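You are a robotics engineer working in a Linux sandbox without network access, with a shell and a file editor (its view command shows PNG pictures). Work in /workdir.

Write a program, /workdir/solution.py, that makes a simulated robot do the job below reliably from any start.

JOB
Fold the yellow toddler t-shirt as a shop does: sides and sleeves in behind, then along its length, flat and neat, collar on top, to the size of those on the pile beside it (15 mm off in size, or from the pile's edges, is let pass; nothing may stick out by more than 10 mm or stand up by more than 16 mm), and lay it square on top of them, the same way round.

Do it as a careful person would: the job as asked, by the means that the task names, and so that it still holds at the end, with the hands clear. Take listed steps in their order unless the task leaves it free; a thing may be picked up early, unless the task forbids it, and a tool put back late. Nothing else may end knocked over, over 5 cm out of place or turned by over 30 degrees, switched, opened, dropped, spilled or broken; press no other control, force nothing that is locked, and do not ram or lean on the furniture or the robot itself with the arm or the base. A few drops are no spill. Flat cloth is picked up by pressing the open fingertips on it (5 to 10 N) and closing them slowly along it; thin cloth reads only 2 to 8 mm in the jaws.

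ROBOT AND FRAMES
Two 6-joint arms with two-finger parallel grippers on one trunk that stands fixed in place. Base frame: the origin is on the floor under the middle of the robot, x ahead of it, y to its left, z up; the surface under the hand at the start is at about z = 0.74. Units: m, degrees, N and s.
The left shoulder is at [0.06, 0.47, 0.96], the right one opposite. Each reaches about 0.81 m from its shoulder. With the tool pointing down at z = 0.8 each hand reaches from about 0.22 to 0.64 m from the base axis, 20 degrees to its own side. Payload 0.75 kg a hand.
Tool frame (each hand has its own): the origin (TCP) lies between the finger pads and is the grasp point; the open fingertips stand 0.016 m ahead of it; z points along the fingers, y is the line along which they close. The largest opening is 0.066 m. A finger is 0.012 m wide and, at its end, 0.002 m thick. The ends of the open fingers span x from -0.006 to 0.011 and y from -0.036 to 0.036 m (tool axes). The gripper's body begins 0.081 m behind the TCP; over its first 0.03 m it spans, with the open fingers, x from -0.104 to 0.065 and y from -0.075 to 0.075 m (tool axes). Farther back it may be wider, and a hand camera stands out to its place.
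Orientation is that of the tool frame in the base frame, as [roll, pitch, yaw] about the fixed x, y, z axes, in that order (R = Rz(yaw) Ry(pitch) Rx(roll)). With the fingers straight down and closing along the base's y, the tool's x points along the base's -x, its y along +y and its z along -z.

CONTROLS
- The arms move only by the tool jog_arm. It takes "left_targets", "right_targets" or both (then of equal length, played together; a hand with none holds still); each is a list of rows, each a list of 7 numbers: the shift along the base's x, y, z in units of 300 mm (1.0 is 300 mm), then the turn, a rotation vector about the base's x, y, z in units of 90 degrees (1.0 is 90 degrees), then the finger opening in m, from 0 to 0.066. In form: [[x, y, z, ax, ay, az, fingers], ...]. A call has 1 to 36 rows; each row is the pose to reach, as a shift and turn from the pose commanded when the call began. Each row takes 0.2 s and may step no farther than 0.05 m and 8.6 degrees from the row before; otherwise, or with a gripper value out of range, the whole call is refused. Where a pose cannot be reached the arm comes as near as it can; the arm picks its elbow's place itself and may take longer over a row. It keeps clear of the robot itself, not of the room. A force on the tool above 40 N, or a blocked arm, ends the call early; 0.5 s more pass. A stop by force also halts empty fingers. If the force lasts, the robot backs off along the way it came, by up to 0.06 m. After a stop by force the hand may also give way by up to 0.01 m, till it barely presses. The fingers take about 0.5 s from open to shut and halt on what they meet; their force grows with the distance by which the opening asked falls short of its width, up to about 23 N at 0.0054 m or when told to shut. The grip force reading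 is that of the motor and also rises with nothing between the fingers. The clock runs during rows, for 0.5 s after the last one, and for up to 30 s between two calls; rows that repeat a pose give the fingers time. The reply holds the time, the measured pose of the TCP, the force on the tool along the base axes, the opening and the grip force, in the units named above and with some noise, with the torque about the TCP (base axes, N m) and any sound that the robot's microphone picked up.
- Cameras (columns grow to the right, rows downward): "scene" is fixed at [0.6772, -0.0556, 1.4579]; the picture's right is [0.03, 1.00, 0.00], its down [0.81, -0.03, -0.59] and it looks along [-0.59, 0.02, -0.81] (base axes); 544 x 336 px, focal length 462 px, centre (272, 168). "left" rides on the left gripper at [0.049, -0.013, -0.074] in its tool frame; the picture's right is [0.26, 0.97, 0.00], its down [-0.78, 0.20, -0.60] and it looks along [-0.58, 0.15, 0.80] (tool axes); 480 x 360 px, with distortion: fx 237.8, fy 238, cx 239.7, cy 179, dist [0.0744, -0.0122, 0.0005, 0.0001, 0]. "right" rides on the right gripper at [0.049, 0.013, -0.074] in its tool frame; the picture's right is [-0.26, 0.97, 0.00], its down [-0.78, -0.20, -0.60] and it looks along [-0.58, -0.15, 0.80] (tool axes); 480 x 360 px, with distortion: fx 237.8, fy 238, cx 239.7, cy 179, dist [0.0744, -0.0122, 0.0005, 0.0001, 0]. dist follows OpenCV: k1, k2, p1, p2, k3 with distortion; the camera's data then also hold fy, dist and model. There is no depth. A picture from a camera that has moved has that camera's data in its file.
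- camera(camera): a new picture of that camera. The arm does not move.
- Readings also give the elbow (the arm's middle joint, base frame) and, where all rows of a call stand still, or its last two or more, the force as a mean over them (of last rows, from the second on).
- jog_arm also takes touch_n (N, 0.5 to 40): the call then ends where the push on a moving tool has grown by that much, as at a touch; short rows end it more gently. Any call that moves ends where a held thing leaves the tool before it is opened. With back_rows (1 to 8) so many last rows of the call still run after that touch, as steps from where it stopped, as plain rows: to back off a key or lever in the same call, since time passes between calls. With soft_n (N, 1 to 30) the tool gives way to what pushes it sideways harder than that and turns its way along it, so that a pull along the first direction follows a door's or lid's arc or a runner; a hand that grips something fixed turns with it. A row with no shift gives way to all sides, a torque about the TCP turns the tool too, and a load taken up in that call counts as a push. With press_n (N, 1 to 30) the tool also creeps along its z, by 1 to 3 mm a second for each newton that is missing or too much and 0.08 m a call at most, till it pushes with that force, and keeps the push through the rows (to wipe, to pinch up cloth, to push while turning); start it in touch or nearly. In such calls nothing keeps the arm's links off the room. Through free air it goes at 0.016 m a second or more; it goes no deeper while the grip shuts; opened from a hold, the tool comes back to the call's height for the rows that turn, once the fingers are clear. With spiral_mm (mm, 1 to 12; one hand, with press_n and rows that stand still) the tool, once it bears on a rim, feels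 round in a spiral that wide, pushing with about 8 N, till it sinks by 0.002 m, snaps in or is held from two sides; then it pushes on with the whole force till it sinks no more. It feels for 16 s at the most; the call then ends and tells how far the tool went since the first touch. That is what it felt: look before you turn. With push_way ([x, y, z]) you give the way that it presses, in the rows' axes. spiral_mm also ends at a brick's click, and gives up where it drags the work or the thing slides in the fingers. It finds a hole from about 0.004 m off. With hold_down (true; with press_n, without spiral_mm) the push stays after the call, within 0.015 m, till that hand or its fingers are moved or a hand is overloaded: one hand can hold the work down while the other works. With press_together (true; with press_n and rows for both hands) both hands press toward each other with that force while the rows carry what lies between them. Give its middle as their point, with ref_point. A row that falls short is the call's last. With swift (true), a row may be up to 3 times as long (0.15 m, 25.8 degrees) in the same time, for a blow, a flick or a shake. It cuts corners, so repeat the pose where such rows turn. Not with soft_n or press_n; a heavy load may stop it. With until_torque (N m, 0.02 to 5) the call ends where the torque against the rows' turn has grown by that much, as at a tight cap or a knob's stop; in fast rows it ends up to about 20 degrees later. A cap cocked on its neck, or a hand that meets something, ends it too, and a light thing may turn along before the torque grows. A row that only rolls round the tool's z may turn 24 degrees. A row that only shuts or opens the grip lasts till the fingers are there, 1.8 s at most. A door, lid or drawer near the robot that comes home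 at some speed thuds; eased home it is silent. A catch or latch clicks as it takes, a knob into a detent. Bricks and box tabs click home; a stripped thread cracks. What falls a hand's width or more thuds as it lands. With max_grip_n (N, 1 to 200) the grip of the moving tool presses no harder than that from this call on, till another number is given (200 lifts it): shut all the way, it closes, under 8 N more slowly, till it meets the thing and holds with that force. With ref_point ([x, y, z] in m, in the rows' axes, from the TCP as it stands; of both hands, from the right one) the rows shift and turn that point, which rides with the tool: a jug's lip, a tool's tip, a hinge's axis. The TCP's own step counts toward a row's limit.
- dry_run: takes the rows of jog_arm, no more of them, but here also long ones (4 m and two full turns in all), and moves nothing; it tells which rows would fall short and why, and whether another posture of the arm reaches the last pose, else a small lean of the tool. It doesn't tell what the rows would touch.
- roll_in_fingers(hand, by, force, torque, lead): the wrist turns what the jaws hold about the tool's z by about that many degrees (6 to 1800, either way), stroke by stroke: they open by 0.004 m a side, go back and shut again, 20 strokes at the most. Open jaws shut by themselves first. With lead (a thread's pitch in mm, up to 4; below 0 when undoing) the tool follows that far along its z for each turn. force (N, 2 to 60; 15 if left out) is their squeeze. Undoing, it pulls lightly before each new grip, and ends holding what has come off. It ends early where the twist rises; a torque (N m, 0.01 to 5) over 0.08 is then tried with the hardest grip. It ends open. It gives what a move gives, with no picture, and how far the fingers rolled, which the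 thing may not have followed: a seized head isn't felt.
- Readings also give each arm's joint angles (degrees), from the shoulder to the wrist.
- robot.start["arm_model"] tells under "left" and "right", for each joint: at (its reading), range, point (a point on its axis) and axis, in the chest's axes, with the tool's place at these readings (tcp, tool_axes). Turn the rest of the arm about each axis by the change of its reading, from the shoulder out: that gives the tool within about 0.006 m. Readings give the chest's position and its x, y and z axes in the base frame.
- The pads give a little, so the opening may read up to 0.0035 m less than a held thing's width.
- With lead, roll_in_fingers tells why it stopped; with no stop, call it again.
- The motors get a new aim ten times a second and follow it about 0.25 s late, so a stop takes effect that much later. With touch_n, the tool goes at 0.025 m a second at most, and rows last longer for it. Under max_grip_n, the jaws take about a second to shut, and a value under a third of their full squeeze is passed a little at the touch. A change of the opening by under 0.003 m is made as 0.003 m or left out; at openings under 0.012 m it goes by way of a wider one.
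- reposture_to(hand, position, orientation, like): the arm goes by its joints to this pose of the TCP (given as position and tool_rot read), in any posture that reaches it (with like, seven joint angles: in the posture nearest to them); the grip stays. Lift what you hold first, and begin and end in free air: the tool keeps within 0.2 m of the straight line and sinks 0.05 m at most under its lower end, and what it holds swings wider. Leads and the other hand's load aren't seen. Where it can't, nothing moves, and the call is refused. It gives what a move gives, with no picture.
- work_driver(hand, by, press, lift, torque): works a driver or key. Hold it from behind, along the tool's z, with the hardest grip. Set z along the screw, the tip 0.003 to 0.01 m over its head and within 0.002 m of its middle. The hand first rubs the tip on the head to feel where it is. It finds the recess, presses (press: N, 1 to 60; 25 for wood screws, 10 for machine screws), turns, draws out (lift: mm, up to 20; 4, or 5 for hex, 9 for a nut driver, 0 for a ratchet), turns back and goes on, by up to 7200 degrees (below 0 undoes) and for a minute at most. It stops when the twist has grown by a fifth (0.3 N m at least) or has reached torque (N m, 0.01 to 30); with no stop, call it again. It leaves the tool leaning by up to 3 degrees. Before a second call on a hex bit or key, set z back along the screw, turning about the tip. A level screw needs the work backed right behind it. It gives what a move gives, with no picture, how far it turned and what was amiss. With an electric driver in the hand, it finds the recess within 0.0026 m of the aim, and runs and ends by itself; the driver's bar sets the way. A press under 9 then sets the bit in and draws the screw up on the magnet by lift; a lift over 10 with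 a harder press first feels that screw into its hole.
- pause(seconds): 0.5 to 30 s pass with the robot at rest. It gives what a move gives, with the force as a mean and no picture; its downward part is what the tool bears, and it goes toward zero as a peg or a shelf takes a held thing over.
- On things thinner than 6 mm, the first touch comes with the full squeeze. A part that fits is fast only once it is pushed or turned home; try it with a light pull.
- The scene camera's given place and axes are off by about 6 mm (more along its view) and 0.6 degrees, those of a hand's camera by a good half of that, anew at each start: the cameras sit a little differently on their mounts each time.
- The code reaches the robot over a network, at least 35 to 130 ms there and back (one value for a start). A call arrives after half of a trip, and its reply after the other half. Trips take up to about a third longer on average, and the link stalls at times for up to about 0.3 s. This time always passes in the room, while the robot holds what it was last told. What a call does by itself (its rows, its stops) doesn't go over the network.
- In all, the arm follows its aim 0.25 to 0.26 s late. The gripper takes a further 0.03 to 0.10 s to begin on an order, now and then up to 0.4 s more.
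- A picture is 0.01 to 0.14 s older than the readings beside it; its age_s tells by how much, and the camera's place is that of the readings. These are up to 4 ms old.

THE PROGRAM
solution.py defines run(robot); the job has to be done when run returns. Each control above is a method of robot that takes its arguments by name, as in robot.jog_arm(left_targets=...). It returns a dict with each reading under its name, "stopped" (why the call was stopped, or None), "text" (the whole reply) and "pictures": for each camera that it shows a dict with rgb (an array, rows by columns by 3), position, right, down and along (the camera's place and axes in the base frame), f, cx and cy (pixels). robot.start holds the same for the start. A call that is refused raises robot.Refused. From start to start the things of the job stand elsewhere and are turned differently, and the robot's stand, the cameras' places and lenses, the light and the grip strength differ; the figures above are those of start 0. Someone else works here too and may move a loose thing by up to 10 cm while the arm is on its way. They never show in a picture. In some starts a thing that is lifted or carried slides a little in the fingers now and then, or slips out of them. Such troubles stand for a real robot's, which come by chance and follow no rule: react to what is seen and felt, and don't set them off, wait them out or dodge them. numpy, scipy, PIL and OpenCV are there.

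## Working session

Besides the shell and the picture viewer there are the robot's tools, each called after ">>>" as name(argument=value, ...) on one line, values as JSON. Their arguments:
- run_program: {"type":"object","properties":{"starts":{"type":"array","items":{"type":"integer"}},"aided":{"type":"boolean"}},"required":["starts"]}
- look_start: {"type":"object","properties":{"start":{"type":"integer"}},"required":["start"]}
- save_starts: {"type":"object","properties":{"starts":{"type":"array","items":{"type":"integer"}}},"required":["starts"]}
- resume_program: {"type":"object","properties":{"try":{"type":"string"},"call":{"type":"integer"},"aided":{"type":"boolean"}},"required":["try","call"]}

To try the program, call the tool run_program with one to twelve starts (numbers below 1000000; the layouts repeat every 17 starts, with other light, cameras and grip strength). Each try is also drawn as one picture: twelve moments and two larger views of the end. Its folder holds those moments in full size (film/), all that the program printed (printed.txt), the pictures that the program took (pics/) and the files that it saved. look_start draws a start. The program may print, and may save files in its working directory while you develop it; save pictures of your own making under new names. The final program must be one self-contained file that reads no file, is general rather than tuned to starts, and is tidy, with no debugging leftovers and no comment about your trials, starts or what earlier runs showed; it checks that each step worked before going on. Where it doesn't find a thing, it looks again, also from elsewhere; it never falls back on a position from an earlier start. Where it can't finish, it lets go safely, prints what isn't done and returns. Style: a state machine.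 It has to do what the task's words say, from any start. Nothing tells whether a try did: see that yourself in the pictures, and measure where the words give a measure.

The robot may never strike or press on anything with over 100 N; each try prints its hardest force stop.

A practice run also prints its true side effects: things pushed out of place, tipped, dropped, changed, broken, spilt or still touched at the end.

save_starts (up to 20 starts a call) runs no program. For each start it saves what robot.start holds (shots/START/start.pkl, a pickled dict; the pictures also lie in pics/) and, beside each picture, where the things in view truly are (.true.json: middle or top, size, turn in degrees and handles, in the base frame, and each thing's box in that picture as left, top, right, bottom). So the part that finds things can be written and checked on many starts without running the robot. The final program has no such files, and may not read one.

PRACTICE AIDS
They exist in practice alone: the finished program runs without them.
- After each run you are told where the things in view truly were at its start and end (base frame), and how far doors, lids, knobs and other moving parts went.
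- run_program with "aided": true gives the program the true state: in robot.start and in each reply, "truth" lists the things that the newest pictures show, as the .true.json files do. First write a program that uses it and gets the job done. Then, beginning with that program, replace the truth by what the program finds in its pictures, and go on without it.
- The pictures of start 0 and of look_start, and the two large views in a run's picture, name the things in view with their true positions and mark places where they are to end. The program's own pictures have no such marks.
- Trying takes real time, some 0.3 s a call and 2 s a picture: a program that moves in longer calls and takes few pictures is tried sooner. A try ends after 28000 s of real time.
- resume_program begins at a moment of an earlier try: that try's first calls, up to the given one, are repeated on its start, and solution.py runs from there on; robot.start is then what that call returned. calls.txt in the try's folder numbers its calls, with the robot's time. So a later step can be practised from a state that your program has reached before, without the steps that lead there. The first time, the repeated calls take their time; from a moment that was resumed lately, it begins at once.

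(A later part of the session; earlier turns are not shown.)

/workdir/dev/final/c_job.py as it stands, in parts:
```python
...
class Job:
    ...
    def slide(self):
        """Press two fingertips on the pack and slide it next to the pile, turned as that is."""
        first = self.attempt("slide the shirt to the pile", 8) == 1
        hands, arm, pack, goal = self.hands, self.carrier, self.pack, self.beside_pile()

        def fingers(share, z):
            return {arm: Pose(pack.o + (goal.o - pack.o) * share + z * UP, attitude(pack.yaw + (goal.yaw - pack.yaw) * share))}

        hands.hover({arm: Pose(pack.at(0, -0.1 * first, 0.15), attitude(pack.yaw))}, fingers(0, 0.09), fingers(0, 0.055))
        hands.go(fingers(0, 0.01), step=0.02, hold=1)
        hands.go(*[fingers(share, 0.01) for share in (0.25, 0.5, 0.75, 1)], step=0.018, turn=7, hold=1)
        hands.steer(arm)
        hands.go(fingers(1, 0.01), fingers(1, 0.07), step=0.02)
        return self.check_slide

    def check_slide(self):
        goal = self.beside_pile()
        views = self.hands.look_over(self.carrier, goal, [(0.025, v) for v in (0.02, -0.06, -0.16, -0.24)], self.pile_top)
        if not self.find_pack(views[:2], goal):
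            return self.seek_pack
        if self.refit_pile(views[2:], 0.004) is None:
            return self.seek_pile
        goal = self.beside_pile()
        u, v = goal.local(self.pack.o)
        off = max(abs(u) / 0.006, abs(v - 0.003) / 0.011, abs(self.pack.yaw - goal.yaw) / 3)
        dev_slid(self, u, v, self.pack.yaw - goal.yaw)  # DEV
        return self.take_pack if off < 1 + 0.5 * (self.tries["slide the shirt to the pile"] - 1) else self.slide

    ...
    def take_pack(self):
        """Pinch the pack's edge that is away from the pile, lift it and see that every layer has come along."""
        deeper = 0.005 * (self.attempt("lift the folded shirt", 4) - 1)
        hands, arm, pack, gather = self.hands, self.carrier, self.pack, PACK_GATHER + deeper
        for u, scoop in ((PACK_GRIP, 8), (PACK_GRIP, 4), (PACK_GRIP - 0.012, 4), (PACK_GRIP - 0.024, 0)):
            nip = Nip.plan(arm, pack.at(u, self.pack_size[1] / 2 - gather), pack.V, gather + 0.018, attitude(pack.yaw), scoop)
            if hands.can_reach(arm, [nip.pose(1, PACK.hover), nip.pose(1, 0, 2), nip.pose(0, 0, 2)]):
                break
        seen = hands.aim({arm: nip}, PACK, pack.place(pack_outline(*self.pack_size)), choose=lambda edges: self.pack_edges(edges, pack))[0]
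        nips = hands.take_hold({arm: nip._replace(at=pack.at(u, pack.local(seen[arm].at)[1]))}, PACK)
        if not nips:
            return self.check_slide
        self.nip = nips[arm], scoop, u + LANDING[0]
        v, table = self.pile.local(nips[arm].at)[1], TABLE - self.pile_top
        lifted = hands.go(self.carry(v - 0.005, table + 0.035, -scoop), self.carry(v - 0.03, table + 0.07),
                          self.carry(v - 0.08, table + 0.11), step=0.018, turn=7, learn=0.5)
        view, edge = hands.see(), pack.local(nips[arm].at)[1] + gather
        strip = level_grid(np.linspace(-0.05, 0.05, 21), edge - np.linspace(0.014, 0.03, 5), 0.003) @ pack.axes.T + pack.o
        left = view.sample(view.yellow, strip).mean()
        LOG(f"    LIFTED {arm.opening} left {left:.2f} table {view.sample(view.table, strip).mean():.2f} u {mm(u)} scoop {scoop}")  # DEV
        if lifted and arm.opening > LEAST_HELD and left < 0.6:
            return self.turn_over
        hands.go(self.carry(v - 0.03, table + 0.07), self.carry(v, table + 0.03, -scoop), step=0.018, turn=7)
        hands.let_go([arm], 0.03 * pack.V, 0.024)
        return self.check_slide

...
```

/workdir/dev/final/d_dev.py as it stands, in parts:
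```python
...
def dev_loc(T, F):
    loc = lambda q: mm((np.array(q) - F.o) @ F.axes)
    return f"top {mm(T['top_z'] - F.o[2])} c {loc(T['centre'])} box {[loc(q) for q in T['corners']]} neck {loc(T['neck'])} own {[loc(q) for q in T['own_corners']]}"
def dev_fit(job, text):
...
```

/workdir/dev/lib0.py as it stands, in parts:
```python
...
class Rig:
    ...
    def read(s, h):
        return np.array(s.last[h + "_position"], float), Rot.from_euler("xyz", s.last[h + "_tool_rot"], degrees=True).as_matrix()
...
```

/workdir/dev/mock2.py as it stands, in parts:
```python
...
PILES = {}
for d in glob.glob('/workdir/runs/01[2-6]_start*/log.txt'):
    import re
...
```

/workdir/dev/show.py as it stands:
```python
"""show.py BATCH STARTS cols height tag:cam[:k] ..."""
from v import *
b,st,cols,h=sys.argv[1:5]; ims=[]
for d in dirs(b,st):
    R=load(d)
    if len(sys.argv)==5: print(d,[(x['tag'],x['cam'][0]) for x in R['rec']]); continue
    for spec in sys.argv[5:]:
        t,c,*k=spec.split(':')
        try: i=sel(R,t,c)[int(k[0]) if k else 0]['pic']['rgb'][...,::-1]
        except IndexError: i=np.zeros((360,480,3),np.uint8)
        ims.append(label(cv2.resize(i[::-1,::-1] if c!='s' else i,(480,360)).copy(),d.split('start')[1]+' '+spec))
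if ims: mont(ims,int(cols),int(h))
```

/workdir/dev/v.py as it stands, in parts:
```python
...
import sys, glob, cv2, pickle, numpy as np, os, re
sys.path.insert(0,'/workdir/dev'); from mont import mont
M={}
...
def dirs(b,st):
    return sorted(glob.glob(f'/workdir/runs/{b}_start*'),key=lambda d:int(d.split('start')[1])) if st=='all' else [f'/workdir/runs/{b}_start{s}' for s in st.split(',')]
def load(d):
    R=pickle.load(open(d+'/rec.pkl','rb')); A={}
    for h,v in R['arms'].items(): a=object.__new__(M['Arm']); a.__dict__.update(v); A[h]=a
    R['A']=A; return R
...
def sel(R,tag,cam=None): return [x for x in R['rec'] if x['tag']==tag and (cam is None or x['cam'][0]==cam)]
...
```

```bash
cd /workdir/dev; cat > /tmp/m.py <<'E'
import sys; sys.path.insert(0,'/workdir/dev')
from v import *
mm=lambda x: np.round(1000*np.asarray(x,float)).astype(int).tolist()
for d in dirs('017','all'):
    R=load(d)
    if not sel(R,'inspect'): continue
    B=sel(R,'check_slide')[-1]['truth']['blue']; F=M['Frame'](B['centre'],B['yaw']+90,1,0.78); loc=lambda q: mm((np.array(q)-F.o)@F.axes)
    print(d[-4:],F.o[:2],F.yaw)
    for t,x in (('slid',sel(R,'check_slide')[-1]),('aim',sel(R,'take_pack.aim')[-1]),('lift',sel(R,'take_pack')[-1]),('held',sel(R,'turn_over')[-1]),('rel',sel(R,'inspect')[2]),('end',sel(R,'inspect')[-1])):
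        T=x['truth']['yellow']; c=sorted([loc(q) for q in T['corners']],key=lambda p:(p[0]>0,p[1]))
        print('  ',t,'top',mm(T['top_z']-.78),'c',loc(T['centre']),'neck',loc(T['neck']),'hem',[loc(q)[:2] for q in T['own_corners'][:2]],'box',c)
    L=open(d+'/log.txt').read(); L=L[L.index('== take_pack'):L.index('== inspect')]
    print('   hand',[(t.split('.')[-1],loc(eval(p))) for t,p in re.findall(r'\[\d+ (\S+)\][^\n]*\n    r tip=(\[.*?\])',L)][2:])
E
python3 /tmp/m.py; python3 show.py 017 all 4 270 take_pack:s
```

```text
1428 [ 0.438 -0.461] -4.0
   slid top -4 c [-9, 193, -29] neck [89, 196, -38] hem [[87, 155], [82, 219]] box [[-90, 109, -21], [-91, 275, -27], [85, 109, -14], [81, 280, -31]]
   aim top -4 c [-9, 193, -29] neck [89, 196, -38] hem [[87, 155], [82, 219]] box [[-90, 109, -21], [-91, 275, -27], [85, 109, -14], [81, 280, -31]]
   lift top 80 c [-9, 160, 5] neck [87, 183, -14] hem [[86, 152], [77, 160]] box [[-91, 103, -26], [-73, 208, 71], [84, 101, -21], [100, 195, 36]]
   held top 68 c [-10, 17, 17] neck [80, 23, 6] hem [[86, 78], [66, -20]] box [[-75, -63, 52], [-92, 90, -1], [75, -63, 26], [81, 106, -3]]
   rel top 55 c [-10, 15, 15] neck [80, 21, 6] hem [[86, 77], [66, -20]] box [[-79, -74, 34], [-92, 90, -1], [76, -65, 26], [81, 106, -3]]
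   end top 28 c [-14, 11, 11] neck [78, 15, 5] hem [[88, 76], [67, -23]] box [[-97, -78, 10], [-94, 90, 3], [74, -71, 18], [82, 104, -1]]
   hand [('pinch', [-8, 262, -31]), ('take_pack', [-7, 173, 68]), ('turn_over', [-7, 38, 125]), ('turn_over', [-8, -57, 30]), ('turn_over', [-8, -61, 21]), ('let_go', [-8, -66, 21]), ('let_go', [-8, -113, 88])]
1446 [ 0.45  -0.418] 17.0
   slid top -9 c [-7, 189, -28] neck [89, 196, -38] hem [[93, 149], [93, 204]] box [[-92, 114, -24], [-81, 276, -34], [90, 102, -17], [85, 272, -33]]
   aim top -9 c [-7, 189, -28] neck [89, 196, -38] hem [[93, 149], [93, 204]] box [[-92, 114, -24], [-81, 276, -34], [90, 102, -17], [85, 272, -33]]
   lift top 85 c [-4, 153, 6] neck [85, 180, -6] hem [[93, 132], [79, 177]] box [[-91, 105, -27], [-59, 215, 56], [87, 80, -27], [77, 219, 29]]
   held top 69 c [-11, -4, 18] neck [78, -7, 8] hem [[94, 24], [79, -28]] box [[-78, -74, 56], [-90, 71, 13], [77, -95, 16], [94, 63, 8]]
   rel top 42 c [-11, -8, 15] neck [80, -9, 8] hem [[94, 24], [82, -33]] box [[-89, -87, 24], [-90, 70, 14], [75, -100, 10], [94, 63, 8]]
   end top 28 c [-13, -12, 11] neck [79, -12, 8] hem [[93, 22], [82, -37]] box [[-97, -88, 8], [-92, 69, 14], [76, -104, 8], [92, 62, 7]]
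   hand [('pinch', [1, 252, -31]), ('take_pack', [-1, 163, 67]), ('turn_over', [-6, 33, 125]), ('turn_over', [-8, -56, 31]), ('turn_over', [-7, -63, 21]), ('let_go', [-8, -66, 21]), ('let_go', [-9, -115, 87])]
1464 [ 0.399 -0.503] -19.0
   slid top -8 c [-6, 199, -29] neck [93, 202, -38] hem [[83, 160], [86, 216]] box [[-91, 117, -28], [-86, 284, -17], [82, 112, -15], [91, 280, -36]]
   aim top -8 c [-6, 199, -29] neck [93, 202, -38] hem [[83, 160], [86, 216]] box [[-91, 117, -28], [-86, 284, -17], [82, 112, -15], [91, 280, -36]]
   lift top 80 c [-5, 166, 3] neck [91, 193, -15] hem [[83, 155], [78, 186]] box [[-88, 107, -27], [-63, 219, 71], [83, 104, -21], [92, 228, 25]]
   held top 73 c [-10, 7, 17] neck [85, 11, 8] hem [[81, 57], [78, -25]] box [[-66, -56, 56], [-96, 79, 4], [71, -78, 6], [77, 96, 21]]
   rel top 56 c [-11, 5, 15] neck [84, 10, 8] hem [[81, 57], [79, -26]] box [[-74, -79, 46], [-96, 79, 5], [73, -79, 5], [77, 94, 22]]
   end top 29 c [-12, -3, 11] neck [85, 2, 8] hem [[81, 52], [81, -33]] box [[-91, -93, 15], [-99, 73, 8], [83, -75, 7], [80, 85, 11]]
   hand [('pinch', [0, 265, -29]), ('take_pack', [0, 179, 68]), ('turn_over', [-1, 41, 126]), ('turn_over', [-2, -54, 29]), ('turn_over', [-3, -58, 20]), ('let_go', [-2, -62, 20]), ('let_go', [-1, -110, 88])]
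1482 [ 0.5   -0.384] 20.0
   slid top 0 c [-8, 194, -28] neck [93, 200, -38] hem [[76, 159], [77, 194]] box [[-98, 121, -32], [-84, 270, -25], [83, 118, -30], [90, 277, -32]]
   aim top 0 c [-8, 194, -28] neck [93, 200, -38] hem [[76, 159], [77, 194]] box [[-98, 121, -32], [-84, 270, -25], [83, 118, -30], [90, 277, -32]]
   lift top 76 c [-9, 157, -4] neck [91, 191, -8] hem [[76, 145], [80, 167]] box [[-97, 119, -30], [-99, 190, -3], [69, 93, -26], [101, 216, 37]]
   held top 47 c [-7, 44, 18] neck [67, 8, 5] hem [[72, 114], [72, 51]] box [[-33, -69, 31], [-101, 94, 12], [60, -62, 13], [68, 122, -15]]
   rel top 48 c [-8, 42, 16] neck [67, 4, 4] hem [[71, 118], [73, 51]] box [[-29, -72, 13], [-101, 90, 13], [68, -56, 14], [61, 131, -29]]
   end top 34 c [-14, 47, 9] neck [70, 3, 3] hem [[58, 145], [73, 60]] box [[-38, -66, 4], [-109, 95, 3], [64, -57, 6], [53, 152, -25]]
   hand [('pinch', [-5, 264, -36]), ('take_pack', [-5, 179, 68]), ('turn_over', [-8, 31, 123]), ('turn_over', [-10, -70, 33]), ('turn_over', [-10, -76, 23]), ('let_go', [-9, -82, 22]), ('let_go', [-11, -128, 88])]
1502 [ 0.516 -0.366] -17.0
   slid top 0 c [-13, 183, -28] neck [87, 184, -38] hem [[86, 142], [65, 195]] box [[-91, 100, -20], [-98, 261, -19], [85, 102, -24], [77, 270, -34]]
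   aim top 0 c [-13, 183, -28] neck [87, 184, -38] hem [[86, 142], [65, 195]] box [[-91, 100, -20], [-98, 261, -19], [85, 102, -24], [77, 270, -34]]
   lift top 76 c [-9, 149, 2] neck [87, 174, -21] hem [[87, 137], [64, 168]] box [[-89, 90, -22], [-62, 206, 57], [82, 91, -18], [96, 204, 22]]
   held top 64 c [-11, 0, 15] neck [83, 24, 8] hem [[82, 50], [63, -16]] box [[-87, -45, 26], [-101, 60, 3], [74, -85, 11], [71, 97, 17]]
   rel top 55 c [-12, -5, 14] neck [83, 19, 8] hem [[82, 50], [64, -20]] box [[-67, -80, 23], [-101, 60, 3], [74, -88, 2], [72, 94, 12]]
   end top 30 c [-14, -12, 11] neck [82, 12, 8] hem [[81, 47], [64, -25]] box [[-88, -96, 13], [-102, 56, 3], [75, -93, 12], [68, 88, 11]]
   hand [('pinch', [-12, 252, -28]), ('take_pack', [-8, 164, 66]), ('turn_over', [-6, 42, 125]), ('turn_over', [-4, -51, 31]), ('turn_over', [-6, -58, 22]), ('let_go', [-7, -64, 19]), ('let_go', [-7, -113, 90])]
1520 [ 0.337 -0.364] 17.0
   slid top -6 c [-4, 191, -28] neck [93, 190, -38] hem [[87, 167], [92, 204]] box [[-91, 116, -21], [-86, 276, -30], [80, 103, -34], [87, 275, -30]]
   aim top -6 c [-4, 191, -28] neck [93, 190, -38] hem [[87, 167], [92, 204]] box [[-91, 116, -21], [-86, 276, -30], [80, 103, -34], [87, 275, -30]]
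   lift top 89 c [-9, 155, 8] neck [85, 186, -16] hem [[78, 170], [82, 166]] box [[-92, 99, -28], [-73, 200, 68], [85, 116, -25], [93, 214, 28]]
   held top 76 c [-17, -1, 16] neck [73, 20, 12] hem [[73, 34], [78, -20]] box [[-59, -78, 60], [-111, 57, 10], [78, -81, 6], [54, 101, 11]]
   rel top 58 c [-18, -3, 14] neck [74, 19, 11] hem [[73, 34], [79, -20]] box [[-69, -94, 39], [-111, 56, 10], [76, -87, 5], [54, 101, 12]]
   end top 28 c [-19, 2, 11] neck [74, 26, 11] hem [[74, 41], [79, -11]] box [[-82, -92, 7], [-116, 62, 10], [81, -77, 5], [49, 105, 4]]
   hand [('pinch', [0, 254, -29]), ('take_pack', [-3, 166, 70]), ('turn_over', [-6, 34, 126]), ('turn_over', [-6, -58, 29]), ('turn_over', [-6, -63, 20]), ('let_go', [-6, -66, 20]), ('let_go', [-6, -113, 88])]
1538 [ 0.298 -0.39 ] -28.0
   slid top -5 c [-5, 190, -29] neck [94, 192, -38] hem [[87, 146], [85, 195]] box [[-94, 115, -22], [-85, 277, -29], [86, 104, -24], [87, 277, -30]]
   aim top -5 c [-5, 190, -29] neck [94, 192, -38] hem [[87, 146], [85, 195]] box [[-94, 115, -22], [-85, 277, -29], [86, 104, -24], [87, 277, -30]]
   lift top 79 c [-5, 160, 4] neck [91, 185, -11] hem [[86, 143], [81, 176]] box [[-92, 106, -23], [-68, 216, 69], [87, 98, -25], [92, 221, 28]]
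   held top 64 c [-12, 1, 17] neck [82, 10, 9] hem [[82, 49], [73, -3]] box [[-72, -76, 48], [-101, 65, 6], [79, -76, 4], [80, 86, 8]]
   rel top 46 c [-12, -2, 15] neck [83, 8, 11] hem [[82, 49], [74, -5]] box [[-84, -85, 36], [-101, 65, 7], [83, -74, 11], [80, 86, 8]]
   end top 30 c [-9, -15, 5] neck [86, -11, 9] hem [[84, 39], [85, -35]] box [[-79, -95, -26], [-101, 50, 13], [86, -86, -15], [80, 76, 2]]
   hand [('pinch', [-5, 259, -32]), ('take_pack', [-6, 175, 68]), ('turn_over', [-6, 39, 125]), ('turn_over', [-9, -57, 29]), ('turn_over', [-10, -65, 19]), ('let_go', [-11, -69, 19]), ('let_go', [-8, -116, 90])]
1556 [ 0.484 -0.399] -10.0
   slid top -8 c [-10, 195, -28] neck [91, 205, -38] hem [[77, 168], [85, 218]] box [[-96, 116, -29], [-93, 277, -30], [82, 113, -24], [84, 281, -32]]
   aim top -8 c [-10, 195, -28] neck [91, 205, -38] hem [[77, 168], [85, 218]] box [[-96, 116, -29], [-93, 277, -30], [82, 113, -24], [84, 281, -32]]
   lift top 79 c [-9, 155, 4] neck [88, 183, -6] hem [[74, 154], [76, 180]] box [[-95, 99, -30], [-75, 209, 56], [82, 99, -32], [92, 212, 38]]
   held top 61 c [-12, 4, 18] neck [83, 7, 7] hem [[76, 37], [77, -24]] box [[-73, -73, 52], [-100, 70, 9], [77, -67, 29], [77, 85, 21]]
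   rel top 44 c [-13, 2, 16] neck [84, 7, 7] hem [[76, 37], [77, -24]] box [[-81, -82, 33], [-100, 70, 9], [80, -67, 28], [78, 83, 25]]
   end top 32 c [-13, -6, 12] neck [84, 2, 6] hem [[77, 32], [80, -34]] box [[-88, -93, 19], [-101, 64, 9], [83, -73, 20], [76, 78, 13]]
   hand [('pinch', [-5, 258, -31]), ('take_pack', [-3, 172, 68]), ('turn_over', [-1, 42, 127]), ('turn_over', [1, -50, 29]), ('turn_over', [2, -57, 20]), ('let_go', [2, -61, 20]), ('let_go', [2, -108, 90])]
1593 [ 0.379 -0.396] -27.0
   slid top -6 c [-11, 187, -28] neck [87, 195, -38] hem [[81, 154], [74, 217]] box [[-88, 101, -22], [-91, 270, -15], [84, 106, -17], [81, 273, -36]]
   aim top -6 c [-11, 187, -28] neck [87, 195, -38] hem [[81, 154], [74, 217]] box [[-88, 101, -22], [-91, 270, -15], [84, 106, -17], [81, 273, -36]]
   lift top 84 c [-10, 153, 6] neck [85, 181, -7] hem [[81, 151], [68, 171]] box [[-85, 90, -29], [-78, 196, 64], [87, 98, -26], [91, 212, 35]]
   held top 70 c [-10, 11, 16] neck [85, 12, 9] hem [[85, 57], [72, -27]] box [[-72, -68, 52], [-95, 91, 12], [72, -84, 9], [85, 93, -4]]
   rel top 50 c [-11, 8, 13] neck [84, 9, 9] hem [[85, 57], [73, -31]] box [[-85, -77, 35], [-95, 91, 13], [75, -88, 3], [85, 93, -4]]
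   end top 28 c [-13, 3, 10] neck [81, 3, 8] hem [[84, 55], [73, -36]] box [[-99, -82, 7], [-98, 87, 17], [76, -88, 0], [85, 91, -4]]
   hand [('pinch', [-16, 254, -30]), ('take_pack', [-13, 168, 69]), ('turn_over', [-10, 37, 125]), ('turn_over', [-11, -56, 30]), ('turn_over', [-12, -62, 20]), ('let_go', [-14, -67, 20]), ('let_go', [-10, -112, 89])]
1612 [ 0.518 -0.357] -1.0
   slid top -3 c [-10, 188, -29] neck [90, 193, -38] hem [[82, 151], [80, 201]] box [[-86, 103, -21], [-93, 272, -17], [83, 102, -15], [81, 275, -29]]
   aim top -3 c [-10, 188, -29] neck [90, 193, -38] hem [[82, 151], [80, 201]] box [[-86, 103, -21], [-93, 272, -17], [83, 102, -15], [81, 275, -29]]
   lift top 79 c [-8, 150, 4] neck [89, 179, -14] hem [[84, 139], [76, 178]] box [[-84, 91, -24], [-77, 183, 52], [84, 87, -21], [94, 208, 30]]
   held top 66 c [-6, -10, 17] neck [89, -6, 13] hem [[88, 28], [80, -45]] box [[-68, -81, 56], [-88, 60, 14], [100, -45, 35], [80, 78, 11]]
   rel top 56 c [-7, -14, 16] neck [89, -6, 9] hem [[88, 28], [81, -44]] box [[-78, -94, 41], [-88, 60, 13], [80, -87, 37], [80, 78, 14]]
   end top 27 c [-8, -21, 11] neck [88, -9, 8] hem [[88, 24], [85, -47]] box [[-90, -107, 11], [-89, 55, 4], [85, -94, 19], [88, 62, 2]]
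   hand [('pinch', [-9, 251, -30]), ('take_pack', [-7, 161, 64]), ('turn_over', [-6, 31, 124]), ('turn_over', [-5, -59, 30]), ('turn_over', [-6, -63, 22]), ('let_go', [-6, -67, 21]), ('let_go', [-7, -114, 86])]
1630 [ 0.518 -0.366] 19.0
   slid top -5 c [-11, 185, -29] neck [89, 181, -38] hem [[75, 161], [83, 196]] box [[-99, 102, -31], [-88, 276, -33], [77, 105, -32], [86, 265, -30]]
   aim top -5 c [-11, 185, -29] neck [89, 181, -38] hem [[75, 161], [83, 196]] box [[-99, 102, -31], [-88, 276, -33], [77, 105, -32], [86, 265, -30]]
   lift top 84 c [-13, 150, 4] neck [86, 175, -20] hem [[72, 157], [78, 160]] box [[-99, 96, -26], [-73, 196, 56], [78, 102, -23], [90, 210, 20]]
   held top 75 c [-17, 3, 17] neck [77, 20, 14] hem [[70, 40], [73, -16]] box [[-60, -73, 61], [-113, 70, 7], [74, -59, 44], [59, 96, 13]]
   rel top 56 c [-17, 0, 15] neck [77, 20, 15] hem [[70, 39], [73, -16]] box [[-66, -94, 36], [-114, 69, 8], [80, -63, 37], [59, 95, 13]]
   end top 33 c [-21, -2, 12] neck [72, 21, 15] hem [[68, 40], [73, -16]] box [[-77, -101, 10], [-119, 66, 7], [75, -71, 13], [68, 86, 13]]
   hand [('pinch', [-7, 248, -33]), ('take_pack', [-8, 161, 66]), ('turn_over', [-9, 30, 124]), ('turn_over', [-10, -64, 32]), ('turn_over', [-9, -70, 20]), ('let_go', [-9, -73, 21]), ('let_go', [-9, -120, 84])]
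```

View /tmp/a.png

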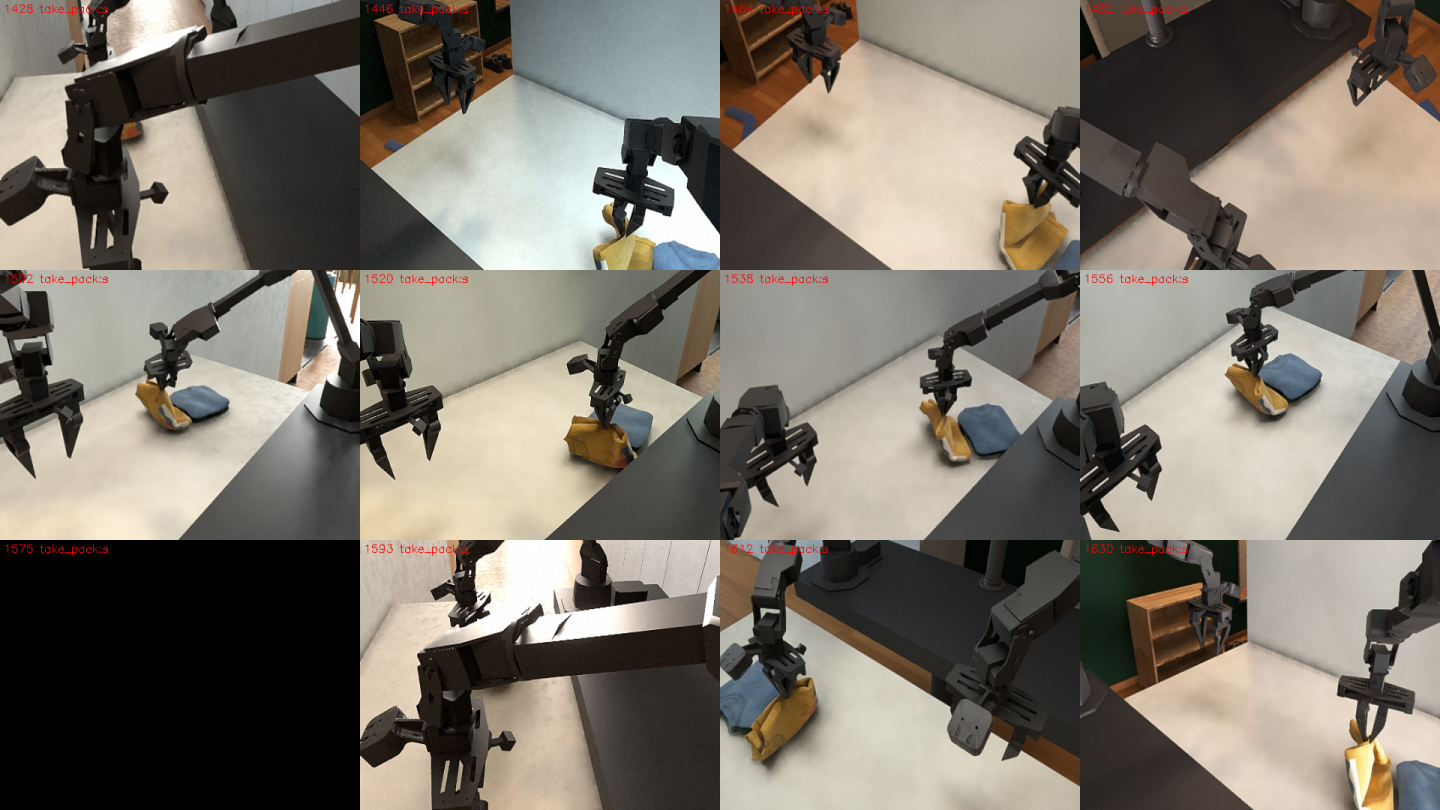

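```bash
cd /workdir/runs; grep -n "nz" ../dev/exp6.py ../dev/exp5.py | cut -c1-260; sed -n 250,257p ../dev/exp6.py; for d in 016_start*; do if grep -q "nudge\]" $d/log.txt; then echo $d; grep -A1 -E "nudge|steer" $d/log.txt | grep -E "tip=" | cut -c1-130; fi; done | head -50; for d in 015_start*; do head -1 $d/log.txt; grep -A1 -E " nudge\]" $d/log.txt | grep -E "tip=" | cut -c1-130 | head -1; done | head -30
```

```text
../dev/exp6.py:265:        g, c, at = s.g, s.c, s.on_pile; z = c["nz"]; dv = -s.neck[1]
../dev/exp5.py:243:        g, c, at = s.g, s.c, s.on_pile; z = c["nz"]
        uv, n = (E[:, :2] - s.P.o[:2]) @ s.P.R[:2, :2], E[:, 2:] @ s.P.R[:2, :2]; out = []
        for k, sign, lo, hi in ((1, 1, -0.08, -0.02), (1, 1, 0.02, 0.075), (1, -1, -0.08, -0.02), (1, -1, 0.02, 0.075), (0, -1, 0.055, 0.085), (0, -1, -0.085, -0.055)):
            m = (n[:, k] * sign > 0.7) & (uv[:, k] * sign > 0.05) & (uv[:, 1 - k] > lo) & (uv[:, 1 - k] < hi); out.append(np.median(uv[m, k]) if m.sum() > 3 else sign * 0.09)
        s.sides = np.array(out); LOG(f"    SEEN {tag} neck {mm(s.neck)} {yaw:.0f} {score:.3f} left {mm(out[:2])} right {mm(out[2:4])} fold {mm(out[4:])}")
    def on_pile(s, u, v, z, yaw=0.0, grip=0.066):
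        P = s.P
        return {"right": Pose(P.at(u, v, z), tilted(P.yaw - 90 + yaw, P.R[:, 0], -10 * (P.at(u, v)[0] < 0.28)), grip)}
    def pat(s):
016_start1245
    r tip=[0.4177, -0.4284, 0.8339] err=[1.1, -1.0, -1.1] rerr=[-0.1, -0.1, -0.1] F=[0.0, 1.0, 2.0] o=0.0658 g=0.1 q=[6, 13, 116, 
    r tip=[0.4167, -0.4317, 0.7901] err=[-2.2, 7.6, 2.1] rerr=[0.2, -0.1, 1.0] F=[-3.2, 1.5, 6.1] o=0.0658 g=0.1 q=[6, 19, 118, -1
    r tip=[0.4188, -0.4388, 0.7903] err=[-0.1, 0.5, 2.3] rerr=[0.3, 0.3, -0.6] F=[-2.1, 2.2, 5.2] o=0.0658 g=0.2 q=[4, 19, 118, -1
016_start1263
    r tip=[0.4635, -0.4974, 0.8373] err=[2.4, 1.2, 2.3] rerr=[0.3, -0.2, -0.0] F=[0.1, -0.3, 1.5] o=0.066 g=0.1 q=[-2, 20, 105, -3
    r tip=[0.4513, -0.5418, 0.7847] err=[-5.0, -0.2, -3.3] rerr=[-0.2, 0.5, 0.0] F=[-2.2, 0.4, 0.1] o=0.066 g=0.1 q=[-9, 26, 108, 
    r tip=[0.4562, -0.5424, 0.785] err=[-0.1, -0.8, -3.0] rerr=[-0.2, 0.4, -0.0] F=[-2.3, 0.8, 0.7] o=0.066 g=0.0 q=[-9, 26, 107, 
016_start1285
    r tip=[0.5247, -0.2582, 0.7517] err=[0.7, 2.2, 1.7] rerr=[0.5, -0.2, 0.3] F=[2.7, 2.5, 1.1] o=0.0657 g=0.3 q=[25, 46, 77, 0, 5
    r tip=[0.4687, -0.484, 0.8346] err=[1.6, 0.1, -0.4] rerr=[0.1, 0.2, -0.4] F=[0.0, 0.0, 1.4] o=0.066 g=0.0 q=[-1, 21, 104, -1, 
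    r tip=[0.4577, -0.5067, 0.7865] err=[-0.3, -0.7, -1.5] rerr=[-0.0, 0.1, 0.3] F=[3.4, -1.0, -1.5] o=0.066 g=0.1 q=[-5, 25, 108,
016_start1308
    r tip=[0.4464, -0.2462, 0.7527] err=[0.1, 0.1, 2.7] rerr=[0.0, -0.0, 0.1] F=[2.9, 3.0, 1.7] o=0.0659 g=0.2 q=[31, 36, 97, -4, 
    r tip=[0.4382, -0.4833, 0.8355] err=[1.1, 1.8, 0.5] rerr=[0.6, -0.2, -0.0] F=[0.2, 0.9, 1.5] o=0.0661 g=0.0 q=[-2, 16, 112, -3
    r tip=[0.4375, -0.4888, 0.7913] err=[1.6, 2.3, 3.3] rerr=[-0.2, -0.3, 0.6] F=[-1.3, 1.5, 9.2] o=0.0661 g=0.1 q=[-2, 21, 114, -
    r tip=[0.4371, -0.4893, 0.7911] err=[1.1, 1.8, 3.1] rerr=[-0.4, -0.3, 0.1] F=[-0.2, 1.9, 10.2] o=0.0661 g=0.0 q=[-2, 21, 114, 
016_start1315
    r tip=[0.5691, -0.1808, 0.7524] err=[-0.5, -1.8, 2.4] rerr=[-0.1, -0.0, 0.2] F=[0.3, 0.7, 4.4] o=0.066 g=0.5 q=[30, 64, 41, -1
    r tip=[0.5295, -0.4175, 0.8353] err=[-2.7, -5.1, 0.3] rerr=[0.2, 0.0, -0.6] F=[0.1, -0.5, 1.4] o=0.0656 g=0.1 q=[6, 31, 86, -1
    r tip=[0.5262, -0.4319, 0.7882] err=[0.5, 1.9, 0.2] rerr=[0.3, -0.3, 0.6] F=[4.4, 1.4, -1.2] o=0.0656 g=0.1 q=[4, 35, 90, -1, 
016_start1338
    r tip=[0.4603, -0.2251, 0.7511] err=[0.2, 0.0, 1.1] rerr=[0.2, -0.0, 0.1] F=[3.9, 2.5, 1.2] o=0.0655 g=0.2 q=[31, 39, 90, 1, 5
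    r tip=[0.3868, -0.4428, 0.8327] err=[1.2, -0.5, -2.3] rerr=[-0.1, -0.2, 0.1] F=[0.4, 0.2, 1.1] o=0.066 g=0.0 q=[4, 8, 123, 1, 
    r tip=[0.383, -0.4482, 0.7912] err=[2.0, 3.1, 3.2] rerr=[0.2, -0.2, 0.0] F=[3.5, 1.1, -0.1] o=0.066 g=0.1 q=[3, 14, 126, 1, 39
    r tip=[0.3799, -0.4515, 0.7922] err=[-1.1, -0.2, 4.2] rerr=[-0.1, -0.2, -0.5] F=[3.5, 0.7, -0.6] o=0.066 g=0.1 q=[3, 13, 127, 
016_start1346
    r tip=[0.4344, -0.2051, 0.7516] err=[-0.5, 0.1, 1.6] rerr=[0.1, -0.2, -0.0] F=[3.6, 3.0, 1.5] o=0.0656 g=0.1 q=[34, 37, 93, 4,
    r tip=[0.542, -0.4123, 0.8348] err=[0.4, 2.3, -0.2] rerr=[-0.0, -0.1, 0.0] F=[0.9, 0.6, 0.7] o=0.0659 g=0.1 q=[6, 33, 82, 4, 6
    r tip=[0.5511, -0.4404, 0.7886] err=[1.1, -1.6, 0.6] rerr=[-0.0, 0.2, 0.4] F=[-4.1, 0.3, 1.0] o=0.0659 g=0.0 q=[2, 39, 82, 4, 
016_start1374
    r tip=[0.5474, -0.3938, 0.8355] err=[1.5, -0.4, 0.5] rerr=[-0.1, 0.2, -0.2] F=[0.3, 0.0, 1.2] o=0.066 g=0.0 q=[8, 35, 80, 1, 6
    r tip=[0.5456, -0.3983, 0.788] err=[-0.1, 5.2, -0.0] rerr=[-0.0, -0.4, 0.5] F=[3.7, 2.4, 3.4] o=0.0659 g=0.1 q=[8, 38, 83, 1, 
    r tip=[0.5454, -0.4008, 0.7877] err=[-0.3, 2.8, -0.3] rerr=[0.2, -0.3, 0.0] F=[3.8, 1.9, 2.6] o=0.066 g=0.0 q=[8, 38, 83, 1, 5
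    r tip=[0.5457, -0.4033, 0.7877] err=[0.0, 0.3, -0.3] rerr=[0.2, -0.4, -0.4] F=[3.8, 3.4, 3.3] o=0.066 g=0.1 q=[7, 38, 83, 1, 5
016_start1426
    r tip=[0.5601, -0.3937, 0.8351] err=[0.9, 2.8, 0.1] rerr=[0.1, -0.4, 0.0] F=[0.2, 0.3, 0.8] o=0.0659 g=0.0 q=[9, 37, 76, 0, 67
    r tip=[0.5602, -0.4009, 0.79] err=[-1.9, 4.5, 2.0] rerr=[0.0, -0.0, 0.5] F=[-1.5, 0.7, 1.8] o=0.0659 g=0.0 q=[8, 41, 78, 0, 61
    r tip=[0.5617, -0.407, 0.7908] err=[-0.5, -1.6, 2.8] rerr=[0.3, -0.2, -0.4] F=[-3.1, 1.0, 1.3] o=0.0659 g=0.1 q=[7, 41, 78, 0,
{'way': 'A', 'bl': -30, 'fl': 0, 'inner': 0.03, 'gap': 0.01, 'crease': 0, 'stroke': 0.0, 'pz': 0.008, 'nz': 0.008} hems [0, 1]
    r tip=[0.44, -0.442, 0.8288] err=[2.4, 2.3, -1.2] rerr=[0.0, -0.2, -0.3] F=[-0.5, -0.8, -1.8] o=0.0659 g=0.0 q=[5, 17, 112, -2
{'way': 'A', 'bl': -55, 'fl': 25, 'inner': 0.036, 'gap': 0.025, 'crease': 1, 'stroke': 0.022, 'pz': 0.004, 'nz': 0.004} hems [1, 2]
    r tip=[0.5135, -0.3815, 0.8288] err=[-0.4, -0.3, -1.2] rerr=[0.1, 0.1, -0.1] F=[0.2, 0.0, -1.9] o=0.0661 g=0.1 q=[10, 30, 90, 
{'way': 'A', 'bl': 0, 'fl': 25, 'inner': 0.03, 'gap': 0.01, 'crease': 0, 'stroke': 0.026, 'pz': 0.008, 'nz': 0.012} hems [2, 3]
    r tip=[0.3378, -0.3495, 0.8316] err=[0.6, -1.2, 1.6] rerr=[0.3, -0.6, -0.5] F=[0.1, 0.3, -1.6] o=0.0659 g=0.0 q=[24, 5, 129, 0
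{'way': 'A', 'bl': -45, 'fl': 0, 'inner': 0.036, 'gap': 0.01, 'crease': 1, 'stroke': 0.0, 'pz': 0.004, 'nz': 0.008} hems [3, 4]
    r tip=[0.5328, -0.357, 0.8285] err=[0.1, 0.6, -1.5] rerr=[0.2, 0.4, 0.2] F=[0.6, 0.3, -2.0] o=0.0661 g=0.1 q=[13, 34, 82, 1, 6
{'way': 'B', 'bl': -30, 'fl': 25, 'inner': 0.03, 'gap': 0.025, 'crease': 1, 'stroke': 0.022, 'pz': 0.008, 'nz': 0.004} hems [4, 5]
    r tip=[0.4933, -0.3815, 0.8295] err=[1.0, -0.6, -0.5] rerr=[0.1, -0.2, 0.1] F=[-0.2, -0.7, -2.3] o=0.066 g=0.0 q=[11, 26, 96, 
{'way': 'B', 'bl': -55, 'fl': 0, 'inner': 0.03, 'gap': 0.01, 'crease': 0, 'stroke': 0.0, 'pz': 0.004, 'nz': 0.012} hems [5, 0]
    r tip=[0.3146, -0.3949, 0.8306] err=[2.7, -0.6, 0.6] rerr=[0.1, -0.1, -0.3] F=[-0.4, -0.2, -2.0] o=0.066 g=0.1 q=[16, -1, 137,
{'way': 'B', 'bl': 0, 'fl': 0, 'inner': 0.036, 'gap': 0.025, 'crease': 1, 'stroke': 0.026, 'pz': 0.008, 'nz': 0.008} hems [0, 3]
    r tip=[0.5099, -0.3523, 0.8285] err=[0.2, 0.9, -1.5] rerr=[-0.1, 0.1, -0.1] F=[0.3, 0.4, -1.7] o=0.066 g=0.1 q=[15, 30, 89, 0,
{'way': 'B', 'bl': -45, 'fl': 25, 'inner': 0.036, 'gap': 0.01, 'crease': 0, 'stroke': 0.0, 'pz': 0.004, 'nz': 0.004} hems [1, 4]
    r tip=[0.5309, -0.3645, 0.8288] err=[-0.2, 0.7, -1.2] rerr=[0.5, 0.1, -0.0] F=[-0.1, 0.2, -1.7] o=0.0659 g=0.1 q=[12, 33, 84, 
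{'way': 'C', 'bl': -30, 'fl': 0, 'inner': 0.036, 'gap': 0.01, 'crease': 0, 'stroke': 0.022, 'pz': 0.008, 'nz': 0.012} hems [2, 5]
    r tip=[0.4824, -0.4864, 0.8312] err=[-0.4, 0.7, 1.2] rerr=[0.0, -0.1, -0.1] F=[-0.6, 0.2, -2.2] o=0.0655 g=0.1 q=[-2, 23, 101,
{'way': 'C', 'bl': -55, 'fl': 25, 'inner': 0.03, 'gap': 0.01, 'crease': 1, 'stroke': 0.0, 'pz': 0.004, 'nz': 0.008} hems [3, 0]
    r tip=[0.4878, -0.3905, 0.8289] err=[2.0, 1.0, -1.1] rerr=[0.2, -0.1, 0.2] F=[0.8, 0.0, -1.8] o=0.066 g=0.0 q=[10, 26, 97, 0, 
{'way': 'C', 'bl': -45, 'fl': 0, 'inner': 0.03, 'gap': 0.025, 'crease': 0, 'stroke': 0.026, 'pz': 0.008, 'nz': 0.004} hems [4, 1]
    r tip=[0.4451, -0.4029, 0.8298] err=[1.0, 1.6, -0.2] rerr=[0.1, -0.0, 0.1] F=[-0.1, 0.3, -1.4] o=0.0661 g=0.0 q=[10, 18, 109, 
{'way': 'C', 'bl': -30, 'fl': 25, 'inner': 0.026, 'gap': 0.025, 'crease': 1, 'stroke': 0.0, 'pz': 0.004, 'nz': 0.012} hems [5, 2]
    r tip=[0.3873, -0.4043, 0.8307] err=[1.1, 0.2, 0.7] rerr=[0.2, -0.4, 0.0] F=[0.3, 0.7, -1.3] o=0.066 g=0.1 q=[11, 10, 122, 1, 
```

```bash
cd /workdir/runs; python3 - <<'E'
import re,collections
L=open('017_start1593/log.txt').read(); t0=0; out=[]
for n,tag,t in re.findall(r'\[(\d+) (\S+)\] t=([\d.]+)',L):
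    out.append(f"{tag.split('.')[-1][:10]}:{float(t)-t0:.1f}"); t0=float(t)
print(' '.join(out))
E
grep -A2 "let_go\]" 017_start1593/log.txt | cut -c1-200 | head -12; grep -B1 -A2 -m4 "open\]\|release\]\|let go" 016_start1245/log.txt | cut -c1-160; sed -n 1,200p 017_start1593/calls.txt | sed -n 44,52p | cut -c1-400; ls -la --time-style=full-iso 017_start1593 017_start1464 | cut -c30-
```

```text
find_shirt:1.5 find_shirt:1.6 find_shirt:2.2 find_shirt:2.2 find_pile:4.2 measure_pi:1.6 measure_pi:1.1 measure_pi:1.0 measure_pi:4.2 hover:2.0 stage:3.4 find_shirt:1.4 find_shirt:1.8 fold_hem:1.5 hover:2.0 pinch:1.9 pinch:3.0 swing:3.0 fold_hem:0.9 let_go:1.0 let_go:1.8 hover:3.1 pinch:2.1 pinch:2.9 swing:4.2 let_go:1.0 let_go:1.9 check_side:1.5 check_side:1.9 fold_hem:1.5 hover:2.0 pinch:1.9 pinch:2.9 swing:3.0 fold_hem:1.0 let_go:5.8 let_go:1.8 hover:2.5 pinch:2.2 pinch:2.9 swing:4.2 let_go:1.0 let_go:1.8 check_side:1.8 check_side:1.9 fold_lengt:3.3 hover:2.3 pinch:2.0 pinch:3.0 fold_lengt:3.3 fold_lengt:3.1 let_go:1.4 let_go:1.8 check_pack:1.3 check_pack:1.2 find_pile:3.3 hover:4.2 slide:1.4 slide:3.9 steer:1.0 slide:1.6 check_slid:3.0 check_slid:1.0 check_slid:1.3 check_slid:1.1 hover:4.1 pinch:2.1 pinch:2.9 take_pack:2.4 turn_over:2.6 turn_over:2.8 turn_over:1.3 let_go:1.4 let_go:1.8 inspect:3.0 inspect:1.1 inspect:1.1 inspect:1.1 inspect:1.1 hover:3.1 pat:7.0 inspect:1.6 inspect:1.1 inspect:1.1 inspect:1.1 inspect:1.1 hover:3.4 pat:1.4 inspect:1.3 inspect:1.1 inspect:1.1 inspect:1.1 inspect:1.1 hover:3.3 pat:3.2 inspect:1.4 inspect:1.1 inspect:1.1 inspect:1.1 inspect:1.1 hover:3.0 pat:1.4 inspect:1.6 inspect:1.1 inspect:1.1 inspect:1.2 inspect:1.1 retire:2.5
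[37 fold_hem.let_go] t=41.5 
    l tip=[0.306, 0.0731, 0.7488] err=[-0.1, 1.0, -1.2] rerr=[0.3, 0.2, -0.1] F=[0.8, -1.3, -0.5] o=0.018 g=0.0 q=[58, 39, 90, 0, 49, 59]
[38 fold_hem.let_go] t=43.3 
    l tip=[0.3045, 0.0371, 0.8071] err=[-1.0, 0.1, -2.9] rerr=[0.3, 0.2, -0.2] F=[-1.1, 0.8, -2.3] o=0.018 g=0.1 q=[61, 38, 80, 0, 61, 61]
== fold_sleeve
--
[44 fold_sleeve.let_go] t=56.6 
    l tip=[0.5718, -0.0213, 0.7539] err=[-1.0, -4.4, -6.1] rerr=[-0.1, -0.2, -0.4] F=[2.4, -2.7, 3.1] o=0.0197 g=0.0 q=[44, 69, 36, 0, 40, 44]
[45 fold_sleeve.let_go] t=58.5 
    l tip=[0.5725, -0.0449, 0.8192] err=[0.2, -2.9, -4.8] rerr=[-0.1, -0.2, -0.5] F=[2.4, -2.7, -3.1] o=0.0201 g=0.1 q=[46, 64, 36, -1, 40, 46]
== check_side
--
    l tip=[0.3057, 0.0663, 0.7489] err=[2.2, -0.9, -1.1] rerr=[0.1, -0.1, 0.1] F=[2.0, -3.5, -0.4] o=0.0029 g=4.6 q=[59, 40, 89, 2, 49, 58]
[27 open] t=30.7 
    l tip=[0.3056, 0.068, 0.7489] err=[2.0, 0.8, -1.1] rerr=[0.4, -0.1, -0.1] F=[0.8, -1.4, -1.9] o=0.0183 g=0.1 q=[59, 40, 89, 2, 49, 58]
[28 off] t=32.5 
--
    l tip=[0.5746, 0.0004, 0.7625] err=[0.1, -2.0, 2.5] rerr=[-0.0, -0.1, -0.5] F=[-2.4, 1.2, 0.4] o=0.0026 g=7.7 q=[42, 67, 38, 3, 44, 41]
[34 open] t=45.7 
    l tip=[0.5755, -0.0011, 0.7624] err=[1.0, -3.5, 2.4] rerr=[-0.7, -0.3, -0.2] F=[2.2, -1.6, 1.6] o=0.0203 g=0.0 q=[42, 67, 38, 3, 44, 41]
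[35 off] t=47.5 
--
    r tip=[0.2933, -0.0452, 0.7485] err=[-1.9, 2.8, -1.5] rerr=[-0.1, 0.0, -0.0] F=[1.0, 4.1, -0.8] o=0.0029 g=5.3 q=[61, 42, 85, -1, 54, 65]
[46 open] t=64.5 
    r tip=[0.2934, -0.0452, 0.7485] err=[-1.9, 2.8, -1.5] rerr=[-0.0, 0.0, -0.2] F=[-0.9, -0.5, -0.1] o=0.018 g=0.0 q=[61, 42, 85, -1, 54, 65]
[47 off] t=66.3 
--
    r tip=[0.5672, 0.0144, 0.7652] err=[-1.8, -0.9, -2.8] rerr=[-0.7, 0.6, -0.0] F=[-5.3, -4.8, 1.4] o=0.0023 g=31.1 q=[44, 67, 38, -2, 45, 47]
[53 open] t=79.3 
    r tip=[0.5689, 0.0164, 0.7668] err=[0.0, 1.1, -1.2] rerr=[-0.1, -0.1, -0.1] F=[-2.6, -1.3, 0.6] o=0.0203 g=0.1 q=[44, 67, 38, -2, 45, 47]
[54 off] t=81.1 
44 56.6 s jog_arm
45 58.5 s jog_arm
46 60.0 s jog_arm
47 60.1 s camera
48 61.9 s jog_arm
49 62.0 s camera
50 62.1 s camera
51 63.4 s jog_arm
52 65.4 s jog_arm


  4096 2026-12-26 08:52:09.952558843 +0000 .
  4096 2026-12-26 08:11:21.164441776 +0000 ..
  3684 1970-01-01 00:00:00.000000000 +0000 calls.txt
  4096 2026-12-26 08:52:09.856558839 +0000 film
245770 1970-01-01 00:00:00.000000000 +0000 film.png
 29735 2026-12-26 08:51:32.821515704 +0000 log.txt
  4096 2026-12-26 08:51:29.668802086 +0000 pics
    47 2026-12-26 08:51:32.820769603 +0000 printed.txt
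973157 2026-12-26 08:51:32.840557069 +0000 rec.pkl
 73336 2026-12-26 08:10:28.678707601 +0000 solution.py



  4096 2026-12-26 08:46:59.628544008 +0000 .
  4096 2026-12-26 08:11:21.164441776 +0000 ..
  3323 1970-01-01 00:00:00.000000000 +0000 calls.txt
  4096 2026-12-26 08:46:59.588544006 +0000 film
289705 1970-01-01 00:00:00.000000000 +0000 film.png
 26648 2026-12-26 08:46:29.172195562 +0000 log.txt
  4096 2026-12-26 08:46:25.524773917 +0000 pics
    35 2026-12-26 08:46:29.171424741 +0000 printed.txt
895197 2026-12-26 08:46:29.188542553 +0000 rec.pkl
 73336 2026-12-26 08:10:32.492801914 +0000 solution.py
```

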